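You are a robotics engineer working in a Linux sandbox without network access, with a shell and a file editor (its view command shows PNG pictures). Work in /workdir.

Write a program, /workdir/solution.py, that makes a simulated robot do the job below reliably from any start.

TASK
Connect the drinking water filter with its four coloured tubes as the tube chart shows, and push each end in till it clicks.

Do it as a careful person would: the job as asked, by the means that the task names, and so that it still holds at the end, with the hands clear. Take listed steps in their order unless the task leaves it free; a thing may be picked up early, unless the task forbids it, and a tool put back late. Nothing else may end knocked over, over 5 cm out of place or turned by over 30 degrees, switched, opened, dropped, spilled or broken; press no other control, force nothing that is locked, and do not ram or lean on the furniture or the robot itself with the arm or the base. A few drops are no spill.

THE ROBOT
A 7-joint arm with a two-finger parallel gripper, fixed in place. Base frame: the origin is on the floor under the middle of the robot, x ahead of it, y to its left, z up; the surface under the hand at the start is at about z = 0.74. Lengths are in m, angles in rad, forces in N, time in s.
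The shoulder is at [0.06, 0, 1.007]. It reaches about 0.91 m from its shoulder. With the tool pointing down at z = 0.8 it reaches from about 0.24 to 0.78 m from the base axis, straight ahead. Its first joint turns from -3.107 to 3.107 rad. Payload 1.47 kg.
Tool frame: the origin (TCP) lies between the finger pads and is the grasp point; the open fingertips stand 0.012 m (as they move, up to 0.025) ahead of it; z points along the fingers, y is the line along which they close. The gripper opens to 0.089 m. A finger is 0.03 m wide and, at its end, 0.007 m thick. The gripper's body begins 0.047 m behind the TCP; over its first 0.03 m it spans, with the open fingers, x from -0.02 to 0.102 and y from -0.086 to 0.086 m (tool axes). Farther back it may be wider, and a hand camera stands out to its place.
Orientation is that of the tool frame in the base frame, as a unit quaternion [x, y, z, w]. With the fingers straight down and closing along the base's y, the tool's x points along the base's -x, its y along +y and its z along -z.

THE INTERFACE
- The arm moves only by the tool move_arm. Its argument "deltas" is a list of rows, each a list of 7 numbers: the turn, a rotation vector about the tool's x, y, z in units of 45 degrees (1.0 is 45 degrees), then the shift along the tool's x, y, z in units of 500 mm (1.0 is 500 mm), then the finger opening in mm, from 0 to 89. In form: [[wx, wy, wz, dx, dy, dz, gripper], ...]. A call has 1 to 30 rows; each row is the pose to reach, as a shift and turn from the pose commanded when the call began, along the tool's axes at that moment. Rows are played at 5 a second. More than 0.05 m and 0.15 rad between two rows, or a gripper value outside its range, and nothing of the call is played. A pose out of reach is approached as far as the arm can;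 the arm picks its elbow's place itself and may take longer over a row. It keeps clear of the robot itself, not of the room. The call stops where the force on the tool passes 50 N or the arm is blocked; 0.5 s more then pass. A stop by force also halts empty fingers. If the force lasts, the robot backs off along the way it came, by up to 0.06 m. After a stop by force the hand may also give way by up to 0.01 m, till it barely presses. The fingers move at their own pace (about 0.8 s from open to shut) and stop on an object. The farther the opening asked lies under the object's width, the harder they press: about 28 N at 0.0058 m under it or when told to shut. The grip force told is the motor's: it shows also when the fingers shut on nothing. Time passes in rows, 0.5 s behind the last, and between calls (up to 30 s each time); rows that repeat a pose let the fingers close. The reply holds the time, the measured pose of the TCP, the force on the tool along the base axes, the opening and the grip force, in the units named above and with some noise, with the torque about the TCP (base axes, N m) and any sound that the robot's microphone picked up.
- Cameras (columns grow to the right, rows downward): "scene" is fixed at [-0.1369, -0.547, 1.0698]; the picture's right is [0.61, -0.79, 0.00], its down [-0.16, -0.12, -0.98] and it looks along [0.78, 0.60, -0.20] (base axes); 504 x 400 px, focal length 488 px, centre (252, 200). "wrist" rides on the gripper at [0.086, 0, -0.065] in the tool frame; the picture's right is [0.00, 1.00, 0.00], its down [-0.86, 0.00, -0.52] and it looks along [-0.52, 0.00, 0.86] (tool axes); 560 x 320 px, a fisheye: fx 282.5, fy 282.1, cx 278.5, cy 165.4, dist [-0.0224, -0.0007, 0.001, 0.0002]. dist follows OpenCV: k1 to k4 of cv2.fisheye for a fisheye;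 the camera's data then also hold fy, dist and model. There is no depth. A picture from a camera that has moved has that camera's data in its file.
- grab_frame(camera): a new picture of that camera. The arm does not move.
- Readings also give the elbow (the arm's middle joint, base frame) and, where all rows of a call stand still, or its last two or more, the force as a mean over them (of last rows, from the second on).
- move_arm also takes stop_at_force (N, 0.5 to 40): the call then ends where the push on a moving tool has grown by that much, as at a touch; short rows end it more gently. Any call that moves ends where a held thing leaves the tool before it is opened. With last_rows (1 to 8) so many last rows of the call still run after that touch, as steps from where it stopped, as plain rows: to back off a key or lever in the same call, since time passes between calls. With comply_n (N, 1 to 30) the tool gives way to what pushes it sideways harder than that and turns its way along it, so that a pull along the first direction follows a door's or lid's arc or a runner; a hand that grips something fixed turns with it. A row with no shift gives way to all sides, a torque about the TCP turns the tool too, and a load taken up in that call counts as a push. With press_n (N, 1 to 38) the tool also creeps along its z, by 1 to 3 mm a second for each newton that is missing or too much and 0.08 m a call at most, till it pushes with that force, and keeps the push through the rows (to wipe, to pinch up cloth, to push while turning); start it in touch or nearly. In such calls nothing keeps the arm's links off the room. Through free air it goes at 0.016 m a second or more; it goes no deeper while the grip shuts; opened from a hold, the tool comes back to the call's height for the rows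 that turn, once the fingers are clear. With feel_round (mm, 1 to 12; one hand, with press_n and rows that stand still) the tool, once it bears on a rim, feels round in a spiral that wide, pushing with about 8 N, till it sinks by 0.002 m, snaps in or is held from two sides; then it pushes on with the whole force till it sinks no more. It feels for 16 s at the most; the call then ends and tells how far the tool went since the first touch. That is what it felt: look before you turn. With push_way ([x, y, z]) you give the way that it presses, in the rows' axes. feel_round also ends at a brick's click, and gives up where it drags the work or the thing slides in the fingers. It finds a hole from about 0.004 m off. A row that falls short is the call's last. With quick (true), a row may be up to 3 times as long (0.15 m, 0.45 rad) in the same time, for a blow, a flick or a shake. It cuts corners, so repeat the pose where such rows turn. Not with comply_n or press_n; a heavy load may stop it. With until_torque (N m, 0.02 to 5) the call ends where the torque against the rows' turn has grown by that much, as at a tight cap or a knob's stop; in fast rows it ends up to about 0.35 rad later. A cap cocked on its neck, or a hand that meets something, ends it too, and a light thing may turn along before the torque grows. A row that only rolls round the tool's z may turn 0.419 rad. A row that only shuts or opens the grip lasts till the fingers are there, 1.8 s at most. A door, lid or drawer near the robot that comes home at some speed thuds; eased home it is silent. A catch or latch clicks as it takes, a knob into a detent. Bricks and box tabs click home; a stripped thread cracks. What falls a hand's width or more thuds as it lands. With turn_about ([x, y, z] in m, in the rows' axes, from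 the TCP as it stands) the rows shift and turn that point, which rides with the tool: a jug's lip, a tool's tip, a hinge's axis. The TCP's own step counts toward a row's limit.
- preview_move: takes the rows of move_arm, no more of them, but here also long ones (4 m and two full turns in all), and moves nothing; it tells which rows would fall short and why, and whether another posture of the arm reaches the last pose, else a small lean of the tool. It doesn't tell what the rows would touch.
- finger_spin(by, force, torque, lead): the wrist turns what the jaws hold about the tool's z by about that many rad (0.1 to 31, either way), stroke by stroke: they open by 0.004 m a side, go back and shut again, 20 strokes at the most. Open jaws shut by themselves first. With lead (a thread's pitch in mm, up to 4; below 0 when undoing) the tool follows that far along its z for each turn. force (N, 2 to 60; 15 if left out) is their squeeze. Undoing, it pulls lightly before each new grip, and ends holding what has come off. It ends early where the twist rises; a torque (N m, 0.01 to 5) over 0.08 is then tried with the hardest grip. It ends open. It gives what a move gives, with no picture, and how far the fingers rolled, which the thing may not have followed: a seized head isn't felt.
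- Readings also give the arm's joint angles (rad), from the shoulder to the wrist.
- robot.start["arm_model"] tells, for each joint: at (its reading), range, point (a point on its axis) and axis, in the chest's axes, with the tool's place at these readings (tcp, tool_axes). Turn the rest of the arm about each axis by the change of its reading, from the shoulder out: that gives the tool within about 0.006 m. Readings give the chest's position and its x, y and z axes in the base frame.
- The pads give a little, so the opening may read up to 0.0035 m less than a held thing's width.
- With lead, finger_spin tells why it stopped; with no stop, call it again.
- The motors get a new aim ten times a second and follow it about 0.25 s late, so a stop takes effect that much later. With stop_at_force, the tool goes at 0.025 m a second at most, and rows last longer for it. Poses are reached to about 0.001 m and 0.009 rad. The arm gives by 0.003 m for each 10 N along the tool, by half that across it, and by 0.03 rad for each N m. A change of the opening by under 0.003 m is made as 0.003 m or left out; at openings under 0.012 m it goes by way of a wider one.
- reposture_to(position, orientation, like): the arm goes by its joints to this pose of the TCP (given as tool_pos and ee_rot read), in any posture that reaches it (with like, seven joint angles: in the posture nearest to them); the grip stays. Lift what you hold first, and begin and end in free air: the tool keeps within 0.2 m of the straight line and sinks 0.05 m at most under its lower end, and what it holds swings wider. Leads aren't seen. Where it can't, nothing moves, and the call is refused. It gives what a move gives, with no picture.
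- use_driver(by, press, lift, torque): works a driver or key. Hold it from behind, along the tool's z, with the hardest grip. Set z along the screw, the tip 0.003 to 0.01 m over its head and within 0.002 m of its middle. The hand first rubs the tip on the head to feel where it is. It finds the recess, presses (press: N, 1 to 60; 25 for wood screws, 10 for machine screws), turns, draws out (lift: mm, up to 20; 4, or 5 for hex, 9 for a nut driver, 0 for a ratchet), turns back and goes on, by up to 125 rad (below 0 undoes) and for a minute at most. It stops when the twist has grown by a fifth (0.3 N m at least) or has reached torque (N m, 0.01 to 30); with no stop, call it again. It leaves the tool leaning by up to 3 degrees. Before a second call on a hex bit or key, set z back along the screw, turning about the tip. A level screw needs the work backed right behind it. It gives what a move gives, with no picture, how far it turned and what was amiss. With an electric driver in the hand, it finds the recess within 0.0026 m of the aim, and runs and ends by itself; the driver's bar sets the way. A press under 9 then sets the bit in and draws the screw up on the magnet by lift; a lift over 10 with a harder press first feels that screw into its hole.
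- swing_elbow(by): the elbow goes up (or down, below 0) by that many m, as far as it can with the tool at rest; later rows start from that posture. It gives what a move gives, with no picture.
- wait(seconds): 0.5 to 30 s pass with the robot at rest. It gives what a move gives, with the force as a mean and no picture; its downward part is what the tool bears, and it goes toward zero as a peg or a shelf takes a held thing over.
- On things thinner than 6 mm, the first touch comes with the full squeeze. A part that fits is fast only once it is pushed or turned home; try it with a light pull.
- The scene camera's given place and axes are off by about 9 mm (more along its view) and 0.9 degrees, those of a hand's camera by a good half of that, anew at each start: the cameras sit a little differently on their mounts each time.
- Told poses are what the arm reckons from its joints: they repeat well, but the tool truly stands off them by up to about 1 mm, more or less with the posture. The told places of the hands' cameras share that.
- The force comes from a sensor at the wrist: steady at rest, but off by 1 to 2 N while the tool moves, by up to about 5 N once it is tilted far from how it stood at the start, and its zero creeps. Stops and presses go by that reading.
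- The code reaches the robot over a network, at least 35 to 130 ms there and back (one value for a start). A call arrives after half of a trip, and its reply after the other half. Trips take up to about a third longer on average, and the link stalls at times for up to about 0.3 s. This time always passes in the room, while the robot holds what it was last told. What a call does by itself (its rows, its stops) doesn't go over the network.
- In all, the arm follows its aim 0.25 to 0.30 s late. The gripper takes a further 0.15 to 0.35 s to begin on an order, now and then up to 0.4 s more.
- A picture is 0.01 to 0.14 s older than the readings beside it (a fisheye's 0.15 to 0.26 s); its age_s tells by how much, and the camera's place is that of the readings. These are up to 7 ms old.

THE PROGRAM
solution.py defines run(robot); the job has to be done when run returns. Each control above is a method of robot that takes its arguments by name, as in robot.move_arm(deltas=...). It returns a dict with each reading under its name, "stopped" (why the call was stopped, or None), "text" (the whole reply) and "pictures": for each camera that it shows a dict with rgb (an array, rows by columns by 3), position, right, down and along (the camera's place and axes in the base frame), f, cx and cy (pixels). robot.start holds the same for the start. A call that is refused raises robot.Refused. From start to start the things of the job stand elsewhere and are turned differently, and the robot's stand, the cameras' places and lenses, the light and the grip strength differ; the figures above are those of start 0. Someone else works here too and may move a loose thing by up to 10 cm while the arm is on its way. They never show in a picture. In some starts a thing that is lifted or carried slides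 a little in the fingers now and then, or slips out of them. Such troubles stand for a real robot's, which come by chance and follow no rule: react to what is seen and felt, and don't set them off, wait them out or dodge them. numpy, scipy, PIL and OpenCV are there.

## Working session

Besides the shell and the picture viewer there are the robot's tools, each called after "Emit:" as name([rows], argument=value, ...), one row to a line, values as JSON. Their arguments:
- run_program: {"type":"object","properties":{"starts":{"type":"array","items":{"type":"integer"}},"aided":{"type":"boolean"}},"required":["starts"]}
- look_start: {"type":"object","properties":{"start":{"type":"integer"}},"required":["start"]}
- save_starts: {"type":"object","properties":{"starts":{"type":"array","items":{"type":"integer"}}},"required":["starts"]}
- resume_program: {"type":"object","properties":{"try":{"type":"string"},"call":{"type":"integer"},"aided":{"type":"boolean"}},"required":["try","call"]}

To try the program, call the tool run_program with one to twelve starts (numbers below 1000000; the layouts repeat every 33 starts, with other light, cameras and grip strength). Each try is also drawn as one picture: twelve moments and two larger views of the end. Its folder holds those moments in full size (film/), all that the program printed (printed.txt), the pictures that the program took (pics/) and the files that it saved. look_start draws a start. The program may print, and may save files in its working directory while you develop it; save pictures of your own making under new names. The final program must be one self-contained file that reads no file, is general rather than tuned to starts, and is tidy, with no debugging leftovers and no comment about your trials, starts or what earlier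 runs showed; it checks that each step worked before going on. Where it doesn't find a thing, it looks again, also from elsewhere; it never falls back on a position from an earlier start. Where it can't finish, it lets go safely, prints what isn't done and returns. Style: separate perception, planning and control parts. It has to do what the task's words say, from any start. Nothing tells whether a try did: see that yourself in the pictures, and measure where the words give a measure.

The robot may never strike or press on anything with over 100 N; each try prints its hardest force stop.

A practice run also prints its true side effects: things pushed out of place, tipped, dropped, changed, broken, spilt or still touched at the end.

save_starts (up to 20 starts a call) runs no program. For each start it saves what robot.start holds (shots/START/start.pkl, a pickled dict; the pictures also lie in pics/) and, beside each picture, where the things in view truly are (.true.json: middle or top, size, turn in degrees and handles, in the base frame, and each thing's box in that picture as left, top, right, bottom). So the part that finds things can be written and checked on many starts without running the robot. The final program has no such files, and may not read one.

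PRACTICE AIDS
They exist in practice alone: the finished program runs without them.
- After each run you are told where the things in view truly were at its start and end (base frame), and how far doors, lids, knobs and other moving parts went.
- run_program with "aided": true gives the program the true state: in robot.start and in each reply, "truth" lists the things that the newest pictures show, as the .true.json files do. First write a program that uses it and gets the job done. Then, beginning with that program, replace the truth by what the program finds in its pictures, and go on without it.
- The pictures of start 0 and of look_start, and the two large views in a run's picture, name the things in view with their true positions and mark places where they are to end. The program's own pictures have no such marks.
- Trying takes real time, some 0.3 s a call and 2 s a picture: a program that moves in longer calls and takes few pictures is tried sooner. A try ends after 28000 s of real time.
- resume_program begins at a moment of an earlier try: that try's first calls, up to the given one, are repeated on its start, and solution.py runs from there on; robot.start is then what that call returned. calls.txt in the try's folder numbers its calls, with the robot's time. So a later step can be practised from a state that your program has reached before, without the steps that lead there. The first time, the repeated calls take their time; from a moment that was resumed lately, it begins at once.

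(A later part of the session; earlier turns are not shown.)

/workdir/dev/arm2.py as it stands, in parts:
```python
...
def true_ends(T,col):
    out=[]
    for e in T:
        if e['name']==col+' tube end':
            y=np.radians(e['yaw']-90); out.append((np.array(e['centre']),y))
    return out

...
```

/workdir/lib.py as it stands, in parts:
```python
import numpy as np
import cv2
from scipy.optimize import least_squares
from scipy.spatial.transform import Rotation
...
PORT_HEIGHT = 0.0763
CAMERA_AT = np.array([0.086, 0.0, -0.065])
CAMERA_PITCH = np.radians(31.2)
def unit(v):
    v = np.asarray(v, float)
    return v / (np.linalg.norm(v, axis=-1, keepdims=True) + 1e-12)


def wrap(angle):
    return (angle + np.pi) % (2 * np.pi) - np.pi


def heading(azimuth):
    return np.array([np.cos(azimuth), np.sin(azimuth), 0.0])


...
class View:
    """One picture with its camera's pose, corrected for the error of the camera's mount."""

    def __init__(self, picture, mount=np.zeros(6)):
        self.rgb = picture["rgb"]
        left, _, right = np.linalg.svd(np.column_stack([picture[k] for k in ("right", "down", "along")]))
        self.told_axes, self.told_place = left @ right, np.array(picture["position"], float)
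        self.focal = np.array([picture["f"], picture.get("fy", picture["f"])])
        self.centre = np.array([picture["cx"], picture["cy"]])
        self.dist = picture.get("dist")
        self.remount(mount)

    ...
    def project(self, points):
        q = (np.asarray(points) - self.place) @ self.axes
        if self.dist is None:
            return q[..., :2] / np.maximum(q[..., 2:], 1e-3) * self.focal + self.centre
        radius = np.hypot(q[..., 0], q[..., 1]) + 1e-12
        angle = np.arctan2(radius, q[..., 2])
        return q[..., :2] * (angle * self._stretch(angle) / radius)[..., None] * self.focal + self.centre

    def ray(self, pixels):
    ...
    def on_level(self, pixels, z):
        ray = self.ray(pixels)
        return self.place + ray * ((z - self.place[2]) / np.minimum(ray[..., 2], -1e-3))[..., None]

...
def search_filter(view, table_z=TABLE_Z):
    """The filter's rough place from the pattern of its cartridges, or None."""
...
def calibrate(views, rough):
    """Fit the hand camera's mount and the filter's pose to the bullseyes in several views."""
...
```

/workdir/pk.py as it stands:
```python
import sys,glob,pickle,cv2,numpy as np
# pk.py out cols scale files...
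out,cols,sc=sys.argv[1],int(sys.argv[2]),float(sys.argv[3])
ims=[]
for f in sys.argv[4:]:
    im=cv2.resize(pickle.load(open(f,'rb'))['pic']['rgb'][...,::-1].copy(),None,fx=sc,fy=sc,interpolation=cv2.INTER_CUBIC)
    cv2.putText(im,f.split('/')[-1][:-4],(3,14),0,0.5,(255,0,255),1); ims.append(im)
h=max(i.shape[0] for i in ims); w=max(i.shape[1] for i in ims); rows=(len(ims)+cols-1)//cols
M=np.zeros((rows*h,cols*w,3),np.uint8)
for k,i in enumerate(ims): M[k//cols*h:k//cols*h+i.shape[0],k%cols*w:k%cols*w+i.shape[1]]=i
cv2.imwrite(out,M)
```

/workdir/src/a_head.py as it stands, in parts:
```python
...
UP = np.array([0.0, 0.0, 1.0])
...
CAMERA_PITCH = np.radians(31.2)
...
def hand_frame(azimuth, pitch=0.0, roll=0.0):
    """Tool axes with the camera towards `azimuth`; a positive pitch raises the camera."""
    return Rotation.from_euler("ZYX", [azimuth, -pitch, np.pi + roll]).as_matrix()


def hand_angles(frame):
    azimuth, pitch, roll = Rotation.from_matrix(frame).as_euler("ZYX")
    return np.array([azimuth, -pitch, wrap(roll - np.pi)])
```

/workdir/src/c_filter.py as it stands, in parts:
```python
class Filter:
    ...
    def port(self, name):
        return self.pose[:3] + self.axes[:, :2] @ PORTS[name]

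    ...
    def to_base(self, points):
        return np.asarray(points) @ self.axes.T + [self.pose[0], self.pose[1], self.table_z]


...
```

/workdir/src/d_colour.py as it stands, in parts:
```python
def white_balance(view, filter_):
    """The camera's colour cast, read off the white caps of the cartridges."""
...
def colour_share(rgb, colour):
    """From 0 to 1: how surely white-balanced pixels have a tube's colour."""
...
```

View /workdir/viz/a.png

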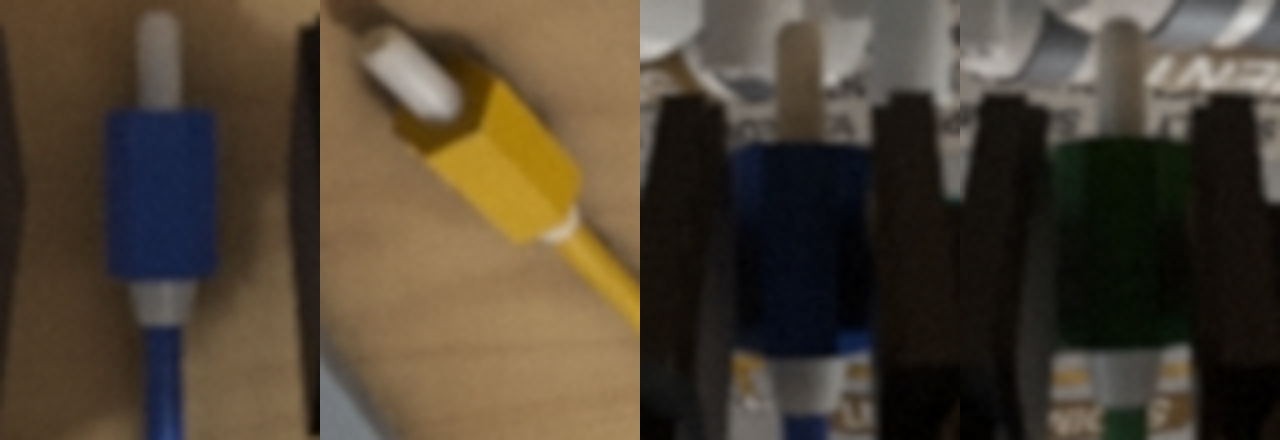

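```bash
cd /workdir && cat > src/e_ends.py <<'E'

class End:
    """A tube end: the front of its sleeve, and the way its stem points."""

    def __init__(self, shoulder, axis, match=0.0):
        self.shoulder, self.axis, self.match = np.array(shoulder, float), unit(axis), match
        self.middle = self.shoulder - self.axis * SLEEVE_LENGTH / 2


def draw_end(end, place, rays, blur):
    """For rays from a place: how much they show an end's colour, and whether they pass near its outline."""
    offset = place - end.shoulder
    cos = rays @ end.axis
    sin = np.sqrt(np.maximum(1 - cos * cos, 1e-4))
    aside = np.abs(rays @ np.cross(end.axis, offset)) / sin
    along = (offset @ end.axis - (rays @ offset) * cos) / (sin * sin)

    def inside(front, back, radius):
        bulge = np.sqrt(np.maximum(radius ** 2 - aside ** 2, 0)) * np.abs(cos)
        return np.minimum(radius - aside, np.minimum(front - along, along - back) * sin + bulge)

    colour = np.zeros(len(rays))
    for front, back, radius, coloured in END_PARTS[::-1 if (end.middle - place) @ end.axis < 0 else 1]:
        colour += (coloured - colour) * np.clip(0.5 + inside(front, back, radius) / blur, 0, 1)
    return colour, inside(0.006, -0.045, SLEEVE_RADIUS + 0.004) > 0


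def patch_of(view, end, colour):
    """Rays and colour of the unhidden pixels round an end, and their spacing there."""
    pixel = np.linalg.norm(end.middle - view.place) / view.focal[0]
    stride, reach = max(1, int(0.0009 / pixel)), int(0.04 / pixel)
    uv = np.mgrid[-reach:reach + 1:stride, -reach:reach + 1:stride].reshape(2, -1).T + view.project(end.middle).astype(int)
    uv = uv[view.shows(uv)]
    rays = view.ray(uv)
    near = draw_end(end, view.place, rays, pixel)[1]
    return view.place, rays[near], view.share(colour)[uv[near, 1], uv[near, 0]], 2.2 * pixel


def overlap(end, patch):
    """From 0 to 1: how well an end explains the colour round it."""
    place, rays, seen, blur = patch
    drawn = draw_end(end, place, rays, blur)[0]
    return np.minimum(drawn, seen).sum() / (np.maximum(drawn, seen).sum() + 5)


def fit_end(views, guess, colour, level=None, rounds=3):
    """The end that best explains the views; with a level, one that lies flat with its axis at that height."""
    end = guess
    for widen in (3.0, 1.5, 1.0)[-rounds:]:
        patches = [patch_of(view, end, colour) for view in views]
        across = np.linalg.svd(end.axis[None])[2][1:]
        start = end

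        def moved(x):
            axis = unit(start.axis + x[3:] @ across / 0.02)
            return End(start.middle + x[:3] + axis * SLEEVE_LENGTH / 2, axis)

        def misfit(x):
            trial = moved(x)
            terms = [draw_end(trial, place, rays, blur * widen)[0] - seen for place, rays, seen, blur in patches]
            flat = [] if level is None else [(trial.middle[2] - level) / 0.0001, trial.axis[2] / 0.005]
            return np.concatenate(terms + [flat, x / 0.01])

        end = moved(least_squares(misfit, np.zeros(5), jac=lambda x: slopes(misfit, x), x_scale=0.001,
                                  max_nfev=12, ftol=1e-3).x)
    end.match = float(np.mean([overlap(end, patch_of(view, end, colour)) for view in views]))
    return end


def slopes(function, x, step=5e-5):
    here = function(x)
    return np.column_stack([(function(x + shift) - here) / step for shift in np.eye(len(x)) * step])


def sleeve_likeness(view, colour, points):
    """From 0 to 1: whether the colour is as thick as a sleeve where the points are seen; nan where hidden."""
    uv = np.rint(view.project(points)).astype(int)
    shown = view.shows(uv)
    uv[~shown] = 0
    radius = view.thickness(colour)[uv[:, 1], uv[:, 0]] * np.linalg.norm(points - view.place, axis=1) / view.focal[0]
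    return np.where(shown, np.clip(np.minimum(radius - 0.004, 0.017 - radius) / 0.004, 0, 1), np.nan)


def thick_spots(view, colour):
    """Pixels where a colour is locally at its thickest."""
    thickness = view.thickness(colour)
    peaks = (thickness >= 2.5) & (thickness >= cv2.dilate(thickness, np.ones((5, 5))))
    return np.argwhere(peaks)[:, ::-1]


def best_apart(points, scores, count):
    """The best points that lie a sleeve's width apart."""
    chosen = []
    for point in points[np.argsort(-scores)]:
        if all(np.linalg.norm(point - other) > 0.016 for other in chosen):
            chosen.append(point)
            if len(chosen) == count:
                break
    return chosen


def ends_at(views, colour, spots, axes, level=None):
    """The ends that fit at these spots, the best first."""
    ends = []
    for spot in spots:
        seeing = [view for view in views if view.shows(np.rint(view.project(spot[None])).astype(int))[0]]
        guesses = [End(spot + axis * SLEEVE_LENGTH / 2, axis) for axis in axes]
        guesses.sort(key=lambda guess: -sum(overlap(guess, patch_of(view, guess, colour)) for view in seeing))
        first = fit_end(seeing, guesses[0], colour, level)
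        reverse = fit_end(seeing, End(first.shoulder - first.axis * SLEEVE_LENGTH, -first.axis), colour, level, 2)
        ends.append(max(first, reverse, key=lambda end: end.match))
    distinct = []
    for end in sorted(ends, key=lambda end: -end.match):
        if end.match > MIN_MATCH and all(np.linalg.norm(end.middle - e.middle) > 0.012 for e in distinct):
            distinct.append(end)
    return distinct


def find_lying_ends(view, colour, level, allowed):
    """Ends that lie flat at a level, from one view."""
    points = view.on_level(thick_spots(view, colour), level)
    points = points[allowed(points)]
    likeness = np.nan_to_num(sleeve_likeness(view, colour, points))
    spots = best_apart(points[likeness > 0.3], likeness[likeness > 0.3], 6)
    return ends_at([view], colour, spots, [heading(a) for a in np.arange(12) * np.pi / 6], level)


def find_ends(views, colour, allowed):
    """Ends in any posture, from two or more views."""
    depths = np.geomspace(0.06, 0.6, 180)
    points = np.concatenate([(view.place + view.ray(thick_spots(view, colour))[:, None] * depths[:, None]).reshape(-1, 3)
                             for view in views])
    points = points[allowed(points)]
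    likeness = np.array([sleeve_likeness(view, colour, points) for view in views])
    score = np.nansum(likeness - 0.35, axis=0)
    axes = unit([v for v in itertools.product((-1, 0, 1), repeat=3) if any(v)])
    return ends_at(views, colour, best_apart(points[score > 0.7], score[score > 0.7], 6), axes)
E
python3 - <<'E'
import re
p='/workdir/src/a_head.py'; s=open(p).read()
s=s.replace("import numpy as np\nimport cv2\n","import itertools\n\nimport cv2\nimport numpy as np\n")
s=s.replace("CAMERA_AT =","""SLEEVE_LENGTH, SLEEVE_RADIUS, STEM_LENGTH = 0.025, 0.008, 0.016
# Front, back (along the axis, from the sleeve's front), radius, and whether it is coloured.
END_PARTS = ((STEM_LENGTH, 0.0, 0.0033, 0), (0.0, -SLEEVE_LENGTH, SLEEVE_RADIUS, 1),
             (-SLEEVE_LENGTH, -0.0325, 0.0045, 0), (-0.0325, -0.1, 0.0032, 1))
MIN_MATCH = 0.55
CAMERA_AT =""")
s+='''

def hand_balls(opening):
    """The hand as balls (x, y, z, radius) in the tool frame; the first 18 are the pads."""
    pads = [(x, side * (opening / 2 + 0.0035), z, 0.0035)
            for side in (-1, 1) for x in (-0.0115, 0.0, 0.0115) for z in (0.0215, 0.012, 0.002)]
    links = [(x, side * (opening / 2 + y), z, radius) for side in (-1, 1) for x, y, z, radius in (
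        (-0.008, 0.007, -0.009, 0.008), (0.008, 0.007, -0.009, 0.008), (0.0, 0.011, -0.025, 0.016),
        (0.0, 0.02, -0.042, 0.016), (0.0, 0.036, -0.058, 0.017))]
    body = [(0.0, y, z, radius) for y in (-0.018, 0.018) for z, radius in ((-0.08, 0.032), (-0.115, 0.039))]
    wrist = [(0.0, 0.0, z, 0.05) for z in (-0.16, -0.205, -0.25)]
    camera = [(0.095, 0.0, -0.08, 0.024), (0.072, 0.0, -0.1, 0.013), (0.052, 0.0, -0.117, 0.013)]
    return np.array(pads + links + body + wrist + camera)

'''
open(p,'w').write(s)
p='/workdir/src/b_view.py'; s=open(p).read()
s=s.replace("def __init__(self, picture, mount=np.zeros(6)):\n        self.rgb = picture[\"rgb\"]\n","def __init__(self, picture, mount=np.zeros(6), cast=np.ones(3)):\n        self.rgb, self.cast = picture[\"rgb\"], cast\n        self.clear = np.ones(self.rgb.shape[:2], np.uint8)\n        self.shares, self.thicknesses = {}, {}\n")
s+='''
    def hide(self, centres, radii):
        """Mark what balls in front of the camera cover."""
        for uv, centre, radius in zip(self.project(centres), centres, radii):
            size = 1.2 * self.focal[0] * radius / np.linalg.norm(centre - self.place)
            cv2.circle(self.clear, (int(uv[0]), int(uv[1])), int(size) + 2, 0, -1)

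    def shows(self, pixels):
        inside = np.all((pixels >= 0) & (pixels < self.clear.shape[::-1]), axis=1)
        inside[inside] = self.clear[pixels[inside, 1], pixels[inside, 0]] > 0
        return inside

    def share(self, colour):
        if colour not in self.shares:
            self.shares[colour] = colour_share(cv2.GaussianBlur(self.rgb.astype(np.float32), (0, 0), 0.7) / self.cast, colour)
        return self.shares[colour]

    def thickness(self, colour):
        """Each pixel's distance from the edge of a colour."""
        if colour not in self.thicknesses:
            mask = cv2.medianBlur((self.share(colour) > 0.5).astype(np.uint8), 3)
            self.thicknesses[colour] = cv2.distanceTransform(mask, cv2.DIST_L2, cv2.DIST_MASK_PRECISE)
        return self.thicknesses[colour]

'''
open(p,'w').write(s)
E
cat > mklib.sh <<'E'
cat src/a_head.py src/b_view.py src/c_filter.py src/d_colour.py src/e_ends.py > lib.py
E
sh mklib.sh
cat > t10.py <<'E'
from lib import *
import pickle,glob,time
np.set_printoptions(suppress=True,precision=4,linewidth=200)
D=[pickle.load(open(f,'rb')) for f in sorted(glob.glob('runs/008_start4/00[1-6]_v*'))]
V=[View(d['pic']) for d in D]
mount,F=calibrate(V,search_filter(V[0])); cast=white_balance(V[3],F); print(cast)
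def mk(d):
    v=View(d['pic'],mount,cast); b=hand_balls(d['w'])[:28]; v.hide(d['p']+b[:,:3]@d['R'].T,b[:,3]); return v
V=[mk(d) for d in D]
T={(t['name'],tuple(t['centre'])):t for d in D for t in d['truth']}.values()
def rep(e,col,T):
    c=e.shoulder-0.0045*e.axis; t=min([t for t in T if t['name']==col+' tube end'],key=lambda t:np.linalg.norm(t['centre']-c))
    print('  ',col,'m%.2f'%e.match,'err',np.round((c-t['centre'])*1000,1),'az %.1f'%np.degrees(wrap(np.arctan2(e.axis[1],e.axis[0])-np.radians(t['yaw']-90))),'tilt %.1f'%np.degrees(np.arccos(-e.axis[2])),t['tilt'])
ok=lambda p:(p[:,2]>0.742)&(p[:,2]<0.9)&(p[:,0]>0.2)&(p[:,0]<0.9)&(abs(p[:,1])<0.6)
for i,v in enumerate(V):
    print('view',i)
    for col in('red','green','yellow','blue'):
        for e in find_lying_ends(v,col,F.table_z+0.0074,ok): rep(e,col,T)
for col in('red','green','yellow','blue'):
    t=time.time()
    for e in find_ends(V[:3] if col in('red','green') else V[3:],col,ok): rep(e,col,T)
    print(time.time()-t)
E
python3 t10.py
```

```text
search 0.45 [0.555 0.005 0.816 0.052]
cal 23 0.19 0.33 [ 4.2 -0.2 -9.5 -0.1 -0.5  5.8] [0.5482 0.0055 0.8162 0.0315]
[1.0183 1.     0.9701]
view 0
   yellow m0.79 err [-1.5  0.9  0.3] az -1.0 tilt 90.0 90
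   yellow m0.76 err [-1.9  2.6  0.3] az -0.8 tilt 90.0 90
   blue m0.58 err [12.5  4.7  0.3] az -159.3 tilt 90.0 90
   blue m0.57 err [-2.3  1.2  0.3] az 7.6 tilt 90.0 90
view 1
   blue m0.55 err [13.1 18.   0.3] az -170.9 tilt 90.0 90
view 2
   red m0.90 err [-1.2  1.3  0.3] az -1.1 tilt 90.0 90
   green m0.82 err [-1.6  0.5  0.3] az -0.2 tilt 90.0 90
   green m0.80 err [-1.7  0.7  0.3] az -0.7 tilt 90.0 90
view 3
   red m0.79 err [-1.7 -2.1  0.3] az 1.2 tilt 90.0 90
   red m0.78 err [-1.8 -1.4  0.3] az 1.9 tilt 90.0 90
   green m0.81 err [-1.8 -0.4  0.3] az -0.2 tilt 90.0 90
   green m0.77 err [10.4 -0.8  0.3] az 175.7 tilt 90.0 90
   yellow m0.77 err [-1.1 -0.3  0.3] az -1.0 tilt 90.0 90
   yellow m0.74 err [-1.3  1.2  0.3] az -0.7 tilt 90.0 90
   blue m0.66 err [-0.6  0.6  0.3] az 0.3 tilt 90.0 90
   blue m0.59 err [-1.8 -2.7  0.3] az 25.1 tilt 90.0 90
view 4
   yellow m0.80 err [-0.8 -1.6  0.3] az 1.1 tilt 90.0 90
   yellow m0.77 err [-0.7 -1.   0.3] az 1.7 tilt 90.0 90
   yellow m0.60 err [36.4  8.9  0.3] az 26.2 tilt 90.0 90
   blue m0.81 err [-0.4 -0.7  0.3] az 0.7 tilt 90.0 90
   blue m0.79 err [-0.9 -1.   0.3] az 0.4 tilt 90.0 90
view 5
   red m0.63 err [ 0.8 -6.3  0.3] az 6.1 tilt 90.0 90
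   green m0.73 err [-0.5 -3.7  0.3] az 4.4 tilt 90.0 90
   green m0.59 err [-0.6 10.3  0.3] az -16.8 tilt 90.0 90
0.0026149749755859375
0.011584997177124023
   yellow m0.79 err [ 0.  -3.1  3.9] az 1.4 tilt 92.0 90
   yellow m0.76 err [ 1.  -4.1  5.9] az 1.5 tilt 91.3 90
0.37476658821105957
   blue m0.73 err [ 0.4 -1.1  1. ] az -0.9 tilt 88.1 90
   blue m0.71 err [-2.  -3.6  3.6] az 17.2 tilt 108.4 90
0.187605619430542
```

```bash
cd /workdir && cat > src/g_geom.py <<'E'

class Pose:
    """A place of the TCP with the hand's azimuth (not wrapped, as the wrist has stops), pitch and roll."""

    def __init__(self, position, angles):
        self.position, self.angles = np.array(position, float), np.array([*angles, 0.0][:3], float)
        self.frame = hand_frame(*self.angles)

    @staticmethod
    def holding(point, target, angles):
        """The pose that puts a point of the tool frame on a target."""
        pose = Pose(target, angles)
        pose.position -= pose.frame @ point
        return pose

    def at(self, points):
        return self.position + np.asarray(points) @ self.frame.T

    def shifted(self, shift):
        return Pose(self.position + shift, self.angles)

    def backed(self, distance):
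        return self.shifted(-distance * self.frame[:, 2])

    def towards(self, goal, step=0.04, turn_step=0.12):
        """Evenly spaced poses on the way to a goal."""
        shift, swing = goal.position - self.position, goal.angles - self.angles
        count = int(max(1, np.ceil(np.linalg.norm(shift) / step), np.ceil(np.abs(swing).sum() / turn_step)))
        return [Pose(self.position + shift * k / count, self.angles + swing * k / count) for k in range(1, count + 1)]

    def bearing(self):
        return np.arctan2(self.position[1], self.position[0] - SHOULDER[0])

    def stretch(self):
        """How far the wrist is from the shoulder."""
        back = SHOULDER - self.at([0.0, 0.0, -0.247])
        along = back @ self.frame[:, 2]
        return np.hypot(along, np.sqrt(max(back @ back - along ** 2, 0)) - 0.076)


def viewpoint(target, distance, azimuth, tilt):
    """The pose from which the hand camera sees a target above the fingers, looking `tilt` off the vertical."""
    sight = CAMERA_PITCH - 0.14
    return Pose.holding(CAMERA_AT + distance * np.array([-np.sin(sight), 0.0, np.cos(sight)]), target, [azimuth, sight - tilt])


class Hold:
    """How an end sits in the fingers: its shoulder and axis in the tool frame."""

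    def __init__(self, shoulder, lean):
        self.shoulder, self.lean = np.array(shoulder, float), lean
        self.axis = np.array([np.sin(lean), 0.0, np.cos(lean)])
        self.back = np.array([np.cos(lean), 0.0, -np.sin(lean)])

    @staticmethod
    def planned(lean, depth):
        """The fingers' corners reach `depth` past the axis and stay clear of the port when the end is home."""
        hold = Hold([-0.015, 0.0, 0.025], lean)
        hold.shoulder += depth * hold.back + ((depth + 0.0066) * np.tan(lean) + 0.002) * hold.axis
        return hold

    @staticmethod
    def taken(pose, end):
        """The hold after the fingers have centred an end at this pose."""
        middle, axis = (end.middle - pose.position) @ pose.frame * [1, 0, 1], unit(end.axis @ pose.frame * [1, 0, 1])
        return Hold(middle + axis * SLEEVE_LENGTH / 2, np.arctan2(axis[0], axis[2]))

    def angles(self, axis, back):
        """The hand's angles for an end with this axis, with the hand on the side `back` of it."""
        return hand_angles(np.outer(axis, self.axis) + np.outer(back, self.back)
                           + np.outer(np.cross(axis, back), np.cross(self.axis, self.back)))

    def upright(self, shoulder, azimuth):
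        """The pose that holds the end stem down."""
        return Pose.holding(self.shoulder, shoulder, [azimuth, -self.lean])

    def end(self, pose):
        return End(pose.at(self.shoulder), pose.frame @ self.axis)

E
cat > src/k_arm.py <<'E'

class Arm:
    """Moves the hand through poses and keeps the newest readings."""

    def __init__(self, robot):
        self.robot = robot
        self.opening = min(robot.start["gripper_width"], 0.089)
        if robot.start["grip_force"] > 10: self.opening = 0.0  #DBG
        self._read(robot.start)
        self.aim = self.pose

    def _read(self, reply):
        self.reply = reply
        self.width, self.force = reply["gripper_width"], np.array(reply["contact_force"], float)
        self.pose = Pose(reply["tool_pos"], hand_angles(Rotation.from_quat(reply["ee_rot"]).as_matrix()))
        bearing = self.pose.bearing()
        twist = wrap(self.pose.angles[0] - bearing)
        if abs(twist) > 1.8 and twist * reply["joint angles"][6] > 0:
            twist -= np.sign(twist) * 2 * np.pi
        self.pose.angles[0] = bearing + twist

    def _rows(self, poses):
        return [[*map(float, Rotation.from_matrix(self.aim.frame.T @ pose.frame).as_rotvec() / (np.pi / 4)),
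                 *map(float, (pose.position - self.aim.position) @ self.aim.frame / 0.5), self.opening * 1000]
                for pose in poses]

    def play(self, poses, **options):
        """Run through poses; False if the arm stopped or fell short."""
        for first in range(0, len(poses), 30):
            part = poses[first:first + 30]
            self._read(self.robot.move_arm(deltas=self._rows(part), **options))
            dbg_move(self, part[-1])  #DBG
            if self.reply["stopped"] or "press_n" in options:
                self.aim = self.pose
                return False
            self.aim = part[-1]
        return True

    def go(self, *goals, rest=0, step=0.04, **options):
        poses = [self.aim]
        for goal in goals:
            poses += poses[-1].towards(goal, step)
        return self.play(poses[1:] + poses[-1:] * rest, **options)

    def grip(self, opening):
        self.opening = opening
        self.play([self.aim] * 4)

    def preview(self, goals):  #DBG
        poses = [self.aim]  #DBG
        for goal in goals:  #DBG
            poses += poses[-1].towards(goal, 0.25, 0.8)  #DBG
        return self.robot.preview_move(deltas=self._rows(poses[1:]))  #DBG

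E
cat > dev/dbg.py <<'E'
import pickle
np.set_printoptions(suppress=True, precision=4, linewidth=200)
DBG = {"n": 0, "truth": None}
def dbg_move(s, goal):
    r = s.reply
    extra = [l for l in r['text'].split('\n') if l.split(':')[0] not in ('t','mean force','tool_pos','ee_rot','contact_force','ft_torque','gripper_width','grip_force','joint angles','elbow','chest position','chest axes',"joints allow a turn about the tool's z of")]
    print('   t=%.1f' % r['t'], s.pose.position.round(4), np.degrees(s.pose.angles).round().astype(int), 'err', ((s.pose.position - goal.position) * 1000).round(1), 'F', r['contact_force'], 'T', r['ft_torque'], 'w', r['gripper_width'], 'q', np.round(r['joint angles'], 1), 'el %.2f' % r['elbow'][2], *extra)
def dbg_pic(arm, reply, mount, cast, name, cam='wrist'):
    DBG['n'] += 1; DBG['truth'] = reply.get('truth')
    pickle.dump({'pic': dict(reply['pictures'][cam]), 'p': arm.pose.position, 'R': arm.pose.frame, 'truth': reply.get('truth'), 'w': arm.width, 'mount': mount, 'cast': cast}, open('%03d_%s_%s.pkl' % (DBG['n'], name, cam), 'wb'))
def dbg_end(e, col, tag=''):
    T = [t for t in DBG['truth'] or [] if t['name'] == col + ' tube end']
    c = e.shoulder - 0.0045 * e.axis
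    s = ''
    if T:
        t = min(T, key=lambda t: np.linalg.norm(t['centre'] - c)); s = 'err %s true yaw %s tilt %s' % (np.round((c - t['centre']) * 1000, 1), t.get('yaw'), t.get('tilt'))
    print(' END', tag, col, 'm%.2f' % e.match, e.shoulder.round(4), 'az+90 %.0f' % np.degrees(wrap(np.arctan2(e.axis[1], e.axis[0]) + np.pi / 2)), 'tilt %.1f' % np.degrees(np.arccos(-e.axis[2])), s)
E
sed -i 's/^CAMERA_AT =/SHOULDER = np.array([0.06, 0.0, 1.007])\nCAMERA_AT =/' src/a_head.py
cat > dev/common.py <<'E'
r = np.radians
class S: mount=np.zeros(6); cast=np.ones(3)
def look(a,name='v',cam='wrist'):
    rep=a.robot.grab_frame(camera=cam); dbg_pic(a,rep,S.mount,S.cast,name,cam)
    if cam!='wrist': return
    v=View(rep['pictures'][cam],S.mount,S.cast); b=hand_balls(a.width)[:28]; v.hide(a.pose.at(b[:,:3]),b[:,3]); return v
def see(a,*args):
    a.go(viewpoint(*args),rest=3); return look(a)
def survey(a):
    sg=1 if a.pose.angles[0]>0 else -1; a.opening=0.032
    v=[see(a,[0.6,0.03,0.816],0.34,sg*r(140),r(15))]
    F=search_filter(v[0])
    for y,d,az,t in [(0.14,0.2,140,35),(0.14,0.17,60,5),(0.0,0.21,0,5),(-0.14,0.17,-60,5),(-0.14,0.2,-140,35)]:
        v.append(see(a,F.to_base([0,sg*y,0.076]),d,sg*r(az),r(t)))
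    S.mount,F=calibrate(v,F); S.cast=white_balance(v[3],F); print(list(S.mount),list(S.cast),list(F.pose))
    return F
def true_ends(T,col):
    return [End(np.array(e['centre'])+heading(r(e['yaw']-90))*0.0045,heading(r(e['yaw']-90))) for e in T if e['name']==col+' tube end']
def tends(col): print(' TRUE',[(e['centre'],e.get('yaw'),e.get('tilt')) for e in DBG['truth'] or [] if e['name']==col+' tube end'])
def near(p,d): return lambda q:(np.linalg.norm(q-p,axis=1)<d)&(q[:,2]>0.742)
def nearaz(ang,ref): ang=ang.copy(); ang[0]=ref+wrap(ang[0]-ref); return ang
def insert(a,hold,P,psi,off=np.zeros(3)):
    g=hold.upright(P+off+UP*0.019,psi)
    a.go(g.shifted(UP*0.02),step=0.03); a.go(g,rest=3,step=0.01); a.go(a.aim.shifted(g.position-a.pose.position),rest=2)
    a.play([a.aim]*3,press_n=36,feel_round=5,push_way=[float(x) for x in -UP@a.aim.frame])
    print(' shoulder vs port',(hold.end(a.pose).shoulder-P)*1000)
E
cat > dev/e4.py <<'E'
def run(robot):
    a=Arm(robot); T=robot.start['truth']
    F=survey(a)
    col='yellow'
    e=min(true_ends(T,col),key=lambda e:e.shoulder[1]); az=np.arctan2(e.axis[1],e.axis[0])%(2*np.pi)
    a.go(Pose([0.42,0.1,1.0],[0,0]))
    for g in ([Pose([0.6,0.3,0.77],[r(170),r(45)])],[Pose([0.45,0.0,0.9],[r(170),0]),Pose([0.45,0.0,0.9],[r(260),0])],[Pose([0.45,0.2,0.8],[r(170),r(45)])]):
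        p=a.preview(g); print({k:v for k,v in p.items() if k!='pictures'})
    V=[see(a,e.middle,0.2,az-r(70),r(25)),see(a,e.middle,0.19,az,r(-22))]
    E=find_ends(V,col,near(e.middle,0.1))
    for x in E: dbg_end(x,col,'3d')
    e=min(E,key=lambda x:np.linalg.norm(x.middle-e.middle)); e=fit_end(V,e,col,F.table_z+0.0074); dbg_end(e,col,'flat')
    hold=Hold.planned(r(45),0.0064)
    g=Pose.holding(hold.shoulder,e.shoulder,nearaz(hold.angles(e.axis,UP),az))
    a.go(g.backed(0.02),rest=3); V.append(look(a,'pre')); dbg_end(fit_end(V,e,col),col,'3'); dbg_end(fit_end(V[2:],e,col,F.table_z+0.0074),col,'pre')
    a.go(g,step=0.01,rest=2); hold=Hold.taken(a.pose,e); a.grip(0); print(hold.shoulder,np.degrees(hold.lean))
    a.go(a.aim.shifted(UP*0.3))
    P=F.port('CARBON IN'); psi=r(165)
    a.go(hold.upright(P+[-0.03,0.03,0.17],psi),rest=3); look(a,'held'); tends(col); print(hold.end(a.pose).shoulder-0.0045*hold.end(a.pose).axis)
    a.go(hold.upright(P+[0,0,0.12],psi))
    insert(a,hold,P,psi); look(a,'in'); tends(col)
    a.play([a.aim]*3)
    s=hold.end(a.pose).shoulder
    a.go(hold.upright(s,psi-r(7)),hold.upright(s,psi-r(14)),hold.upright(s,psi-r(21)),rest=3); look(a,'spun'); tends(col)
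    a.grip(0.032); a.go(a.aim.backed(0.08),rest=3); look(a,'out'); tends(col); look(a,'out','scene')
    X=P+heading(psi-r(110))*0.06; X[2]=0.79
    a.go(a.aim.shifted([0,0.05,0.03]))
    V=[see(a,X,0.2,r(120),r(50)),see(a,X,0.2,r(75),r(50))]
    E=find_ends(V,col,near(X,0.1)); tends(col)
    for x in E: dbg_end(x,col,'free')
E
cat > build.sh <<'E'
#!/bin/sh
# build.sh exp.py : dev experiment
cat src/a_head.py src/b_view.py src/c_filter.py src/d_colour.py src/e_ends.py src/g_geom.py src/k_arm.py dev/dbg.py dev/common.py $1 > solution.py
E
sh build.sh dev/e4.py; python3 -c "import solution"
```

```text
(no output)
```

Emit:
run_program(starts=[4], aided=true)

```text
start 4: the program ran to its end; ended at 78 s after 45 calls; force stops 1, the hardest at 72 N; side effects: none; picture: runs/009_start4/film.png
truly, at the start (base frame, m): red tube middle [0.544, -0.366, 0.744]; red tube end middle [0.444, -0.369, 0.747], turned -76.0 degrees; red tube end middle [0.455, -0.411, 0.747], turned -76.0 degrees; yellow tube middle [0.586, 0.316, 0.744]; yellow tube end middle [0.457, 0.296, 0.747], turned -72.0 degrees; yellow tube end middle [0.471, 0.255, 0.747], turned -71.0 degrees; green tube middle [0.491, -0.244, 0.744]; green tube end middle [0.363, -0.225, 0.747], turned -89.0 degrees; green tube end middle [0.364, -0.269, 0.747], turned -89.0 degrees; blue tube middle [0.477, 0.349, 0.744]; blue tube end middle [0.38, 0.372, 0.747], turned -90.0 degrees; blue tube end middle [0.379, 0.328, 0.747], turned -91.0 degrees; drinking water filter middle [0.549, 0.005, 0.778], turned -88.0 degrees
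truly, at the end (base frame, m): red tube middle [0.544, -0.366, 0.744]; red tube end middle [0.444, -0.369, 0.747], turned -76.0 degrees; red tube end middle [0.455, -0.411, 0.747], turned -76.0 degrees; yellow tube middle [0.64, 0.19, 0.76]; yellow tube end middle [0.506, 0.183, 0.762], turned -76.0 degrees; yellow tube end middle [0.546, 0.11, 0.813], turned -70.0 degrees; green tube middle [0.491, -0.244, 0.744]; green tube end middle [0.363, -0.225, 0.747], turned -89.0 degrees; green tube end middle [0.364, -0.269, 0.747], turned -89.0 degrees; blue tube middle [0.478, 0.349, 0.744]; blue tube end middle [0.38, 0.372, 0.747], turned -90.0 degrees; blue tube end middle [0.379, 0.328, 0.747], turned -90.0 degrees; drinking water filter middle [0.549, 0.005, 0.778], turned -88.0 degrees; tube chart middle [0.825, 0.039, 0.873], turned -91.0 degrees
.7  2.6 -1.7  0.5 -0.4] el 1.28
   t=56.4 [0.5207 0.1298 0.8536] [149 -58  -7] err [-42.7  -3.7   0.7] F [-1.2, 0.3, 0.3] T [0.0, 0.0, -0.01] w 0.0173 q [-1.4 -0.4  1.8  2.5 -1.8  0.4 -0.4] el 1.27
   t=62.2 [0.5133 0.1281 0.834 ] [149 -58  -7] err [-50.1  -5.4 -18.9] F [-1.1, 0.3, 0.4] T [0.02, 0.02, -0.01] w 0.0173 q [-1.4 -0.5  1.9  2.5 -1.8  0.4 -0.3] el 1.26 the tool went since the first touch: [-0.0085, -0.0011, -0.0123] stops so far: 1, the hardest at 72 N stopped in row 3: the force on the tool passed its limit at 72 N (the readings are from after the stop); the commanded pose is now the measured one
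 shoulder vs port [ -8.7373 -11.6986   5.7404]
 TRUE [([0.522, 0.179, 0.774], -115.0, 19), ([0.534, 0.119, 0.824], -115.0, 6)]
   t=63.5 [0.5132 0.1279 0.8342] [149 -58  -7] err [-0.1 -0.2  0.2] F [-1.1, 0.2, 0.3] T [0.02, 0.01, 0.0] w 0.0173 q [-1.4 -0.5  1.9  2.5 -1.8  0.4 -0.3] el 1.26 stops so far: 1, the hardest at 72 N
   t=66.3 [0.516  0.1322 0.837 ] [144 -52   0] err [-1.   0.2  0.4] F [-4.8, 0.6, 2.2] T [0.04, 0.03, 0.05] w 0.0173 q [-1.5 -0.4  1.9  2.4 -1.2  0.5 -0.8] el 1.26 stops so far: 1, the hardest at 72 N
 TRUE [([0.53, 0.176, 0.772], -132.0, 34), ([0.534, 0.12, 0.825], -126.0, 1)]
   t=68.8 [0.516  0.1323 0.837 ] [144 -52  -1] err [-1.   0.3  0.4] F [-1.1, 0.0, 0.6] T [0.06, -0.02, 0.05] w 0.0315 q [-1.5 -0.4  1.9  2.4 -1.2  0.5 -0.8] el 1.26 stops so far: 1, the hardest at 72 N
   t=70.4 [0.4662 0.1685 0.8855] [144 -52   0] err [ 0.2 -0.6 -0.2] F [-1.0, 0.4, 0.7] T [0.03, 0.0, 0.0] w 0.0315 q [-1.  -0.   1.7  2.5 -1.3  0.9 -0.8] el 1.30 stops so far: 1, the hardest at 72 N
 TRUE [([0.506, 0.183, 0.762], -76.0, 90), ([0.546, 0.11, 0.813], -70.0, 115)]
   t=71.7 [0.4662 0.2184 0.9164] [144 -52   0] err [ 0.2 -0.7  0.7] F [-1.0, 0.2, 0.9] T [0.06, 0.01, 0.04] w 0.0315 q [-1.  -0.1  1.8  2.4 -1.   1.  -1. ] el 1.30 stops so far: 1, the hardest at 72 N
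   t=74.5 [0.5561 0.22   0.8995] [120 -27   0] err [ 0.9 -0.4  0.1] F [-0.5, 0.0, 0.1] T [0.01, -0.05, 0.02] w 0.0315 q [-1.8 -0.5  2.2  1.9 -0.1  0.9 -1.5] el 1.25 stops so far: 1, the hardest at 72 N
   t=77.4 [0.591  0.2247 0.8992] [ 75 -27   0] err [ 0.  -0.4 -0.2] F [-0.6, -0.5, -0.2] T [0.06, -0.06, 0.02] w 0.0315 q [-2.1 -0.9  2.3  1.2  0.3  1.5 -1. ] el 1.17 stops so far: 1, the hardest at 72 N
 TRUE [([0.506, 0.183, 0.762], -76.0, 90), ([0.546, 0.11, 0.813], -70.0, 115)]
 END free yellow m0.75 [0.4998 0.1874 0.7686] az+90 -101 tilt 117.5 err [-2.3  3.6  4.5] true yaw -76.0 tilt 90
```

```bash
cd /workdir && cut -c1-420 runs/009_start4/printed.txt | head -44; python3 pk.py viz/a.png 3 0.8 runs/009_start4/00[789]*.pkl runs/009_start4/01[0-2]*.pkl
```

```text
   t=2.8 [0.5906 0.022  1.0679] [-140    8    0] err [-0.1 -0.2  0.1] F [0.0, -0.1, 0.2] T [0.03, -0.01, 0.0] w 0.0325 q [-0.4  0.3  0.6  1.4 -0.3  1.6  2.6] el 1.27
search 0.44 [0.555 0.005 0.816 0.052]
   t=6.4 [ 0.5485 -0.1457  0.9337] [-140  -12    0] err [-0.6  0.2 -0.1] F [-0.1, 0.1, 0.1] T [-0.02, 0.0, -0.01] w 0.0325 q [-0.8  0.1  0.4  2.1  0.2  0.9  2. ] el 1.29
   t=10.9 [ 0.5387 -0.094   0.8971] [-60  18   0] err [-0.3  0.4  0.3] F [-0.3, -0.1, 0.0] T [0.02, -0.04, 0.01] w 0.0325 q [-0.7  0.   0.6  2.3 -0.4  0.7  1.3] el 1.30
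   t=14.0 [0.5118 0.0049 0.9369] [ 0 18  0] err [-0.1 -0.1  0.3] F [-0.2, 0.2, 0.1] T [-0.02, -0.02, -0.02] w 0.0325 q [-0.4 -0.2  0.4  2.5  0.2  0.6 -0.1] el 1.30
   t=17.0 [0.5243 0.1046 0.8973] [60 18  0] err [-0.1  0.2  0.5] F [0.1, 0.1, 0.2] T [-0.03, 0.01, -0.01] w 0.0325 q [-0.2 -0.   0.3  2.3  0.4  0.7 -1.2] el 1.30
   t=21.5 [0.5344 0.1563 0.9344] [140 -12   0] err [-0.1  0.4  0.6] F [-0.4, 0.0, 0.0] T [0.0, -0.05, -0.01] w 0.0325 q [-0.   0.1  0.4  2.1 -0.3  0.9 -1.9] el 1.30
cal 23 0.23 0.43 [ 4.2 -0.3 -9.3 -0.4 -0.2  5.8] [0.5483 0.0055 0.8161 0.0312]
[np.float64(0.004228160762843478), np.float64(-0.00033484607773944474), np.float64(-0.009323716549285642), np.float64(-0.00035714491960051265), np.float64(-0.00020668189203514183), np.float64(0.005809903043824743)] [np.float64(1.0191387559808613), np.float64(1.0), np.float64(0.9698795180722891)] [np.float64(0.5482889793583001), np.float64(0.005461965911784808), np.float64(0.8160560875959361), np.float64(0.03124181589
   t=27.3 [0.4199 0.0997 1.0002] [0 0 0] err [-0.1 -0.3  0.2] F [-0.2, 0.1, -0.1] T [-0.01, -0.03, 0.0] w 0.0325 q [-0.2 -0.4  0.4  2.3  0.2  1.2  0.1] el 1.30
{'stopped': None, 'text': 'would fall short: row 5 (row 5: the arm is stretched; short by 0.028 m and 0.244 rad; no clear posture reaches the last pose from here; it does with the tool turned by [0.192, -0.401, -0.262] rad about the base axes)', 'would fall short': 'row 5 (row 5: the arm is stretched; short by 0.028 m and 0.244 rad; no clear posture reaches the last pose from here; it does with the tool turned by [0.
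{'stopped': None, 'text': 'every row is in reach', 'every row is in reach': '', 'truth': [{'name': 'red tube', 'centre': [0.544, -0.366, 0.744], 'corners': [[0.606, -0.365, 0.743], [0.593, -0.335, 0.743], [0.469, -0.362, 0.747], [0.479, -0.405, 0.747]], 'top_z': 0.748}, {'name': 'red tube end', 'centre': [0.444, -0.369, 0.747], 'size': [0.017, 0.015, 0.041], 'yaw': -76.0, 'tilt': 90, 'foot_top_z': [0.74, 0.755]}, {'n
{'stopped': None, 'text': 'every row is in reach', 'every row is in reach': '', 'truth': [{'name': 'red tube', 'centre': [0.544, -0.366, 0.744], 'corners': [[0.606, -0.365, 0.743], [0.593, -0.335, 0.743], [0.469, -0.362, 0.747], [0.479, -0.405, 0.747]], 'top_z': 0.748}, {'name': 'red tube end', 'centre': [0.444, -0.369, 0.747], 'size': [0.017, 0.015, 0.041], 'yaw': -76.0, 'tilt': 90, 'foot_top_z': [0.74, 0.755]}, {'n
   t=32.7 [0.4806 0.2551 0.8661] [129  -2   0] err [-0.2  0.2  0.1] F [-0.1, 0.0, 0.0] T [0.0, -0.02, 0.0] w 0.0325 q [ 0.   0.2  0.5  2.1 -0.2  0.9 -1.6] el 1.28
   t=36.9 [0.5473 0.2806 0.8238] [189  38   0] err [-12.3  -4.9   7.5] F [0.1, -0.8, -0.4] T [0.09, 0.02, -0.08] w 0.0325 q [ 0.3  1.3  0.5  0.4 -0.2  2.1 -2.7] el 1.04 out of reach, approached as far as the arm can: row 16 (row 16: the arm is stretched; short by 0.004 m and 0.052 rad)
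 END 3d yellow m0.86 [0.4655 0.2536 0.7483] az+90 -73 tilt 92.3 err [-1.2 -0.   1.1] true yaw -71.0 tilt 90
 END 3d yellow m0.86 [0.4516 0.2949 0.7478] az+90 -72 tilt 91.5 err [-1.1  0.3  0.6] true yaw -72.0 tilt 90
 END flat yellow m0.86 [0.4656 0.2534 0.7472] az+90 -72 tilt 90.1 err [-1.1 -0.2  0.2] true yaw -71.0 tilt 90
   t=39.3 [0.4897 0.2706 0.7833] [188  38   0] err [-10.5   6.2   0.1] F [0.2, -0.8, 0.0] T [0.1, 0.0, -0.08] w 0.0325 q [ 0.2  0.9  0.5  1.3 -0.1  1.6 -2.7] el 1.14
 END 3 yellow m0.87 [0.4653 0.2545 0.75  ] az+90 -73 tilt 93.4 err [-1.4  0.7  2.7] true yaw -71.0 tilt 90
 END pre yellow m0.89 [0.4654 0.2548 0.7472] az+90 -74 tilt 89.9 err [-1.3  1.1  0.2] true yaw -71.0 tilt 90
   t=40.9 [0.478  0.27   0.7702] [188  38  -1] err [-8.7  9.9  1.1] F [1.2, -0.6, 5.1] T [0.23, 0.04, -0.1] w 0.0325 q [ 0.2  0.9  0.5  1.4 -0.1  1.5 -2.7] el 1.15
   t=42.9 [0.4787 0.2698 0.7696] [188  38   0] err [-8.   9.7  0.5] F [2.3, -0.4, 5.5] T [0.09, -0.03, -0.07] w 0.0173 q [ 0.2  0.9  0.5  1.4 -0.1  1.5 -2.7] el 1.14
[-0.0026 -0.      0.027 ] 52.10193627413258
   t=45.1 [0.4411 0.2632 1.065 ] [188  38   0] err [-45.6   3.1  -4.1] F [0.2, -0.7, -0.7] T [0.08, 0.05, -0.07] w 0.0173 q [ 0.1  0.6  0.6  1.   0.   2.2 -2.5] el 1.22
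   t=50.6 [0.4396 0.1713 0.9946] [149 -57  -7] err [-52.7   5.   -6. ] F [-0.9, 0.3, 0.4] T [0.01, 0.05, -0.02] w 0.0173 q [-0.2 -0.7  0.9  2.7 -0.7  0.5 -1.4] el 1.25
 TRUE [([0.498, 0.223, 0.858], -112.0, 17), ([0.461, 0.162, 0.985], -115.0, 5)]
[0.4614 0.1618 0.9868]
   t=51.9 [0.4693 0.1375 0.9466] [149 -57  -7] err [-53.    1.2  -4. ] F [-1.0, 0.2, 0.3] T [0.01, 0.03, -0.01] w 0.0173 q [-0.4 -0.5  0.9  2.7 -1.2  0.4 -1. ] el 1.27
   t=53.1 [0.4795 0.1393 0.8665] [149 -58  -7] err [-42.8   3.   -3.1] F [-1.1, 0.2, 0.6] T [0.03, 0.05, 0.0] w 0.0173 q [-0.9 -0.3  1.5  2.6 -1.6  0.5 -0.5] el 1.29
   t=55.0 [0.4811 0.1392 0.8464] [149 -58  -7] err [-41.2   2.9  -3.2] F [-1.3, 0.2, 0.6] T [0.03, 0.02, 0.01] w 0.0173 q [-1.1 -0.3  1.7  2.6 -1.7  0.5 -0.4] el 1.28
   t=56.4 [0.5207 0.1298 0.8536] [149 -58  -7] err [-42.7  -3.7   0.7] F [-1.2, 0.3, 0.3] T [0.0, 0.0, -0.01] w 0.0173 q [-1.4 -0.4  1.8  2.5 -1.8  0.4 -0.4] el 1.27
   t=62.2 [0.5133 0.1281 0.834 ] [149 -58  -7] err [-50.1  -5.4 -18.9] F [-1.1, 0.3, 0.4] T [0.02, 0.02, -0.01] w 0.0173 q [-1.4 -0.5  1.9  2.5 -1.8  0.4 -0.3] el 1.26 the tool went since the first touch: [-0.0085, -0.0011, -0.0123] stops so far: 1, the hardest at 72 N stopped in row 3: the force on the tool passed its limit at 72 N (the readings are from after the stop); the commanded pose is now the measured one
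 shoulder vs port [ -8.7373 -11.6986   5.7404]
 TRUE [([0.522, 0.179, 0.774], -115.0, 19), ([0.534, 0.119, 0.824], -115.0, 6)]
   t=63.5 [0.5132 0.1279 0.8342] [149 -58  -7] err [-0.1 -0.2  0.2] F [-1.1, 0.2, 0.3] T [0.02, 0.01, 0.0] w 0.0173 q [-1.4 -0.5  1.9  2.5 -1.8  0.4 -0.3] el 1.26 stops so far: 1, the hardest at 72 N
   t=66.3 [0.516  0.1322 0.837 ] [144 -52   0] err [-1.   0.2  0.4] F [-4.8, 0.6, 2.2] T [0.04, 0.03, 0.05] w 0.0173 q [-1.5 -0.4  1.9  2.4 -1.2  0.5 -0.8] el 1.26 stops so far: 1, the hardest at 72 N
 TRUE [([0.53, 0.176, 0.772], -132.0, 34), ([0.534, 0.12, 0.825], -126.0, 1)]
   t=68.8 [0.516  0.1323 0.837 ] [144 -52  -1] err [-1.   0.3  0.4] F [-1.1, 0.0, 0.6] T [0.06, -0.02, 0.05] w 0.0315 q [-1.5 -0.4  1.9  2.4 -1.2  0.5 -0.8] el 1.26 stops so far: 1, the hardest at 72 N
   t=70.4 [0.4662 0.1685 0.8855] [144 -52   0] err [ 0.2 -0.6 -0.2] F [-1.0, 0.4, 0.7] T [0.03, 0.0, 0.0] w 0.0315 q [-1.  -0.   1.7  2.5 -1.3  0.9 -0.8] el 1.30 stops so far: 1, the hardest at 72 N
 TRUE [([0.506, 0.183, 0.762], -76.0, 90), ([0.546, 0.11, 0.813], -70.0, 115)]
   t=71.7 [0.4662 0.2184 0.9164] [144 -52   0] err [ 0.2 -0.7  0.7] F [-1.0, 0.2, 0.9] T [0.06, 0.01, 0.04] w 0.0315 q [-1.  -0.1  1.8  2.4 -1.   1.  -1. ] el 1.30 stops so far: 1, the hardest at 72 N
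   t=74.5 [0.5561 0.22   0.8995] [120 -27   0] err [ 0.9 -0.4  0.1] F [-0.5, 0.0, 0.1] T [0.01, -0.05, 0.02] w 0.0315 q [-1.8 -0.5  2.2  1.9 -0.1  0.9 -1.5] el 1.25 stops so far: 1, the hardest at 72 N
   t=77.4 [0.591  0.2247 0.8992] [ 75 -27   0] err [ 0.  -0.4 -0.2] F [-0.6, -0.5, -0.2] T [0.06, -0.06, 0.02] w 0.0315 q [-2.1 -0.9  2.3  1.2  0.3  1.5 -1. ] el 1.17 stops so far: 1, the hardest at 72 N
```

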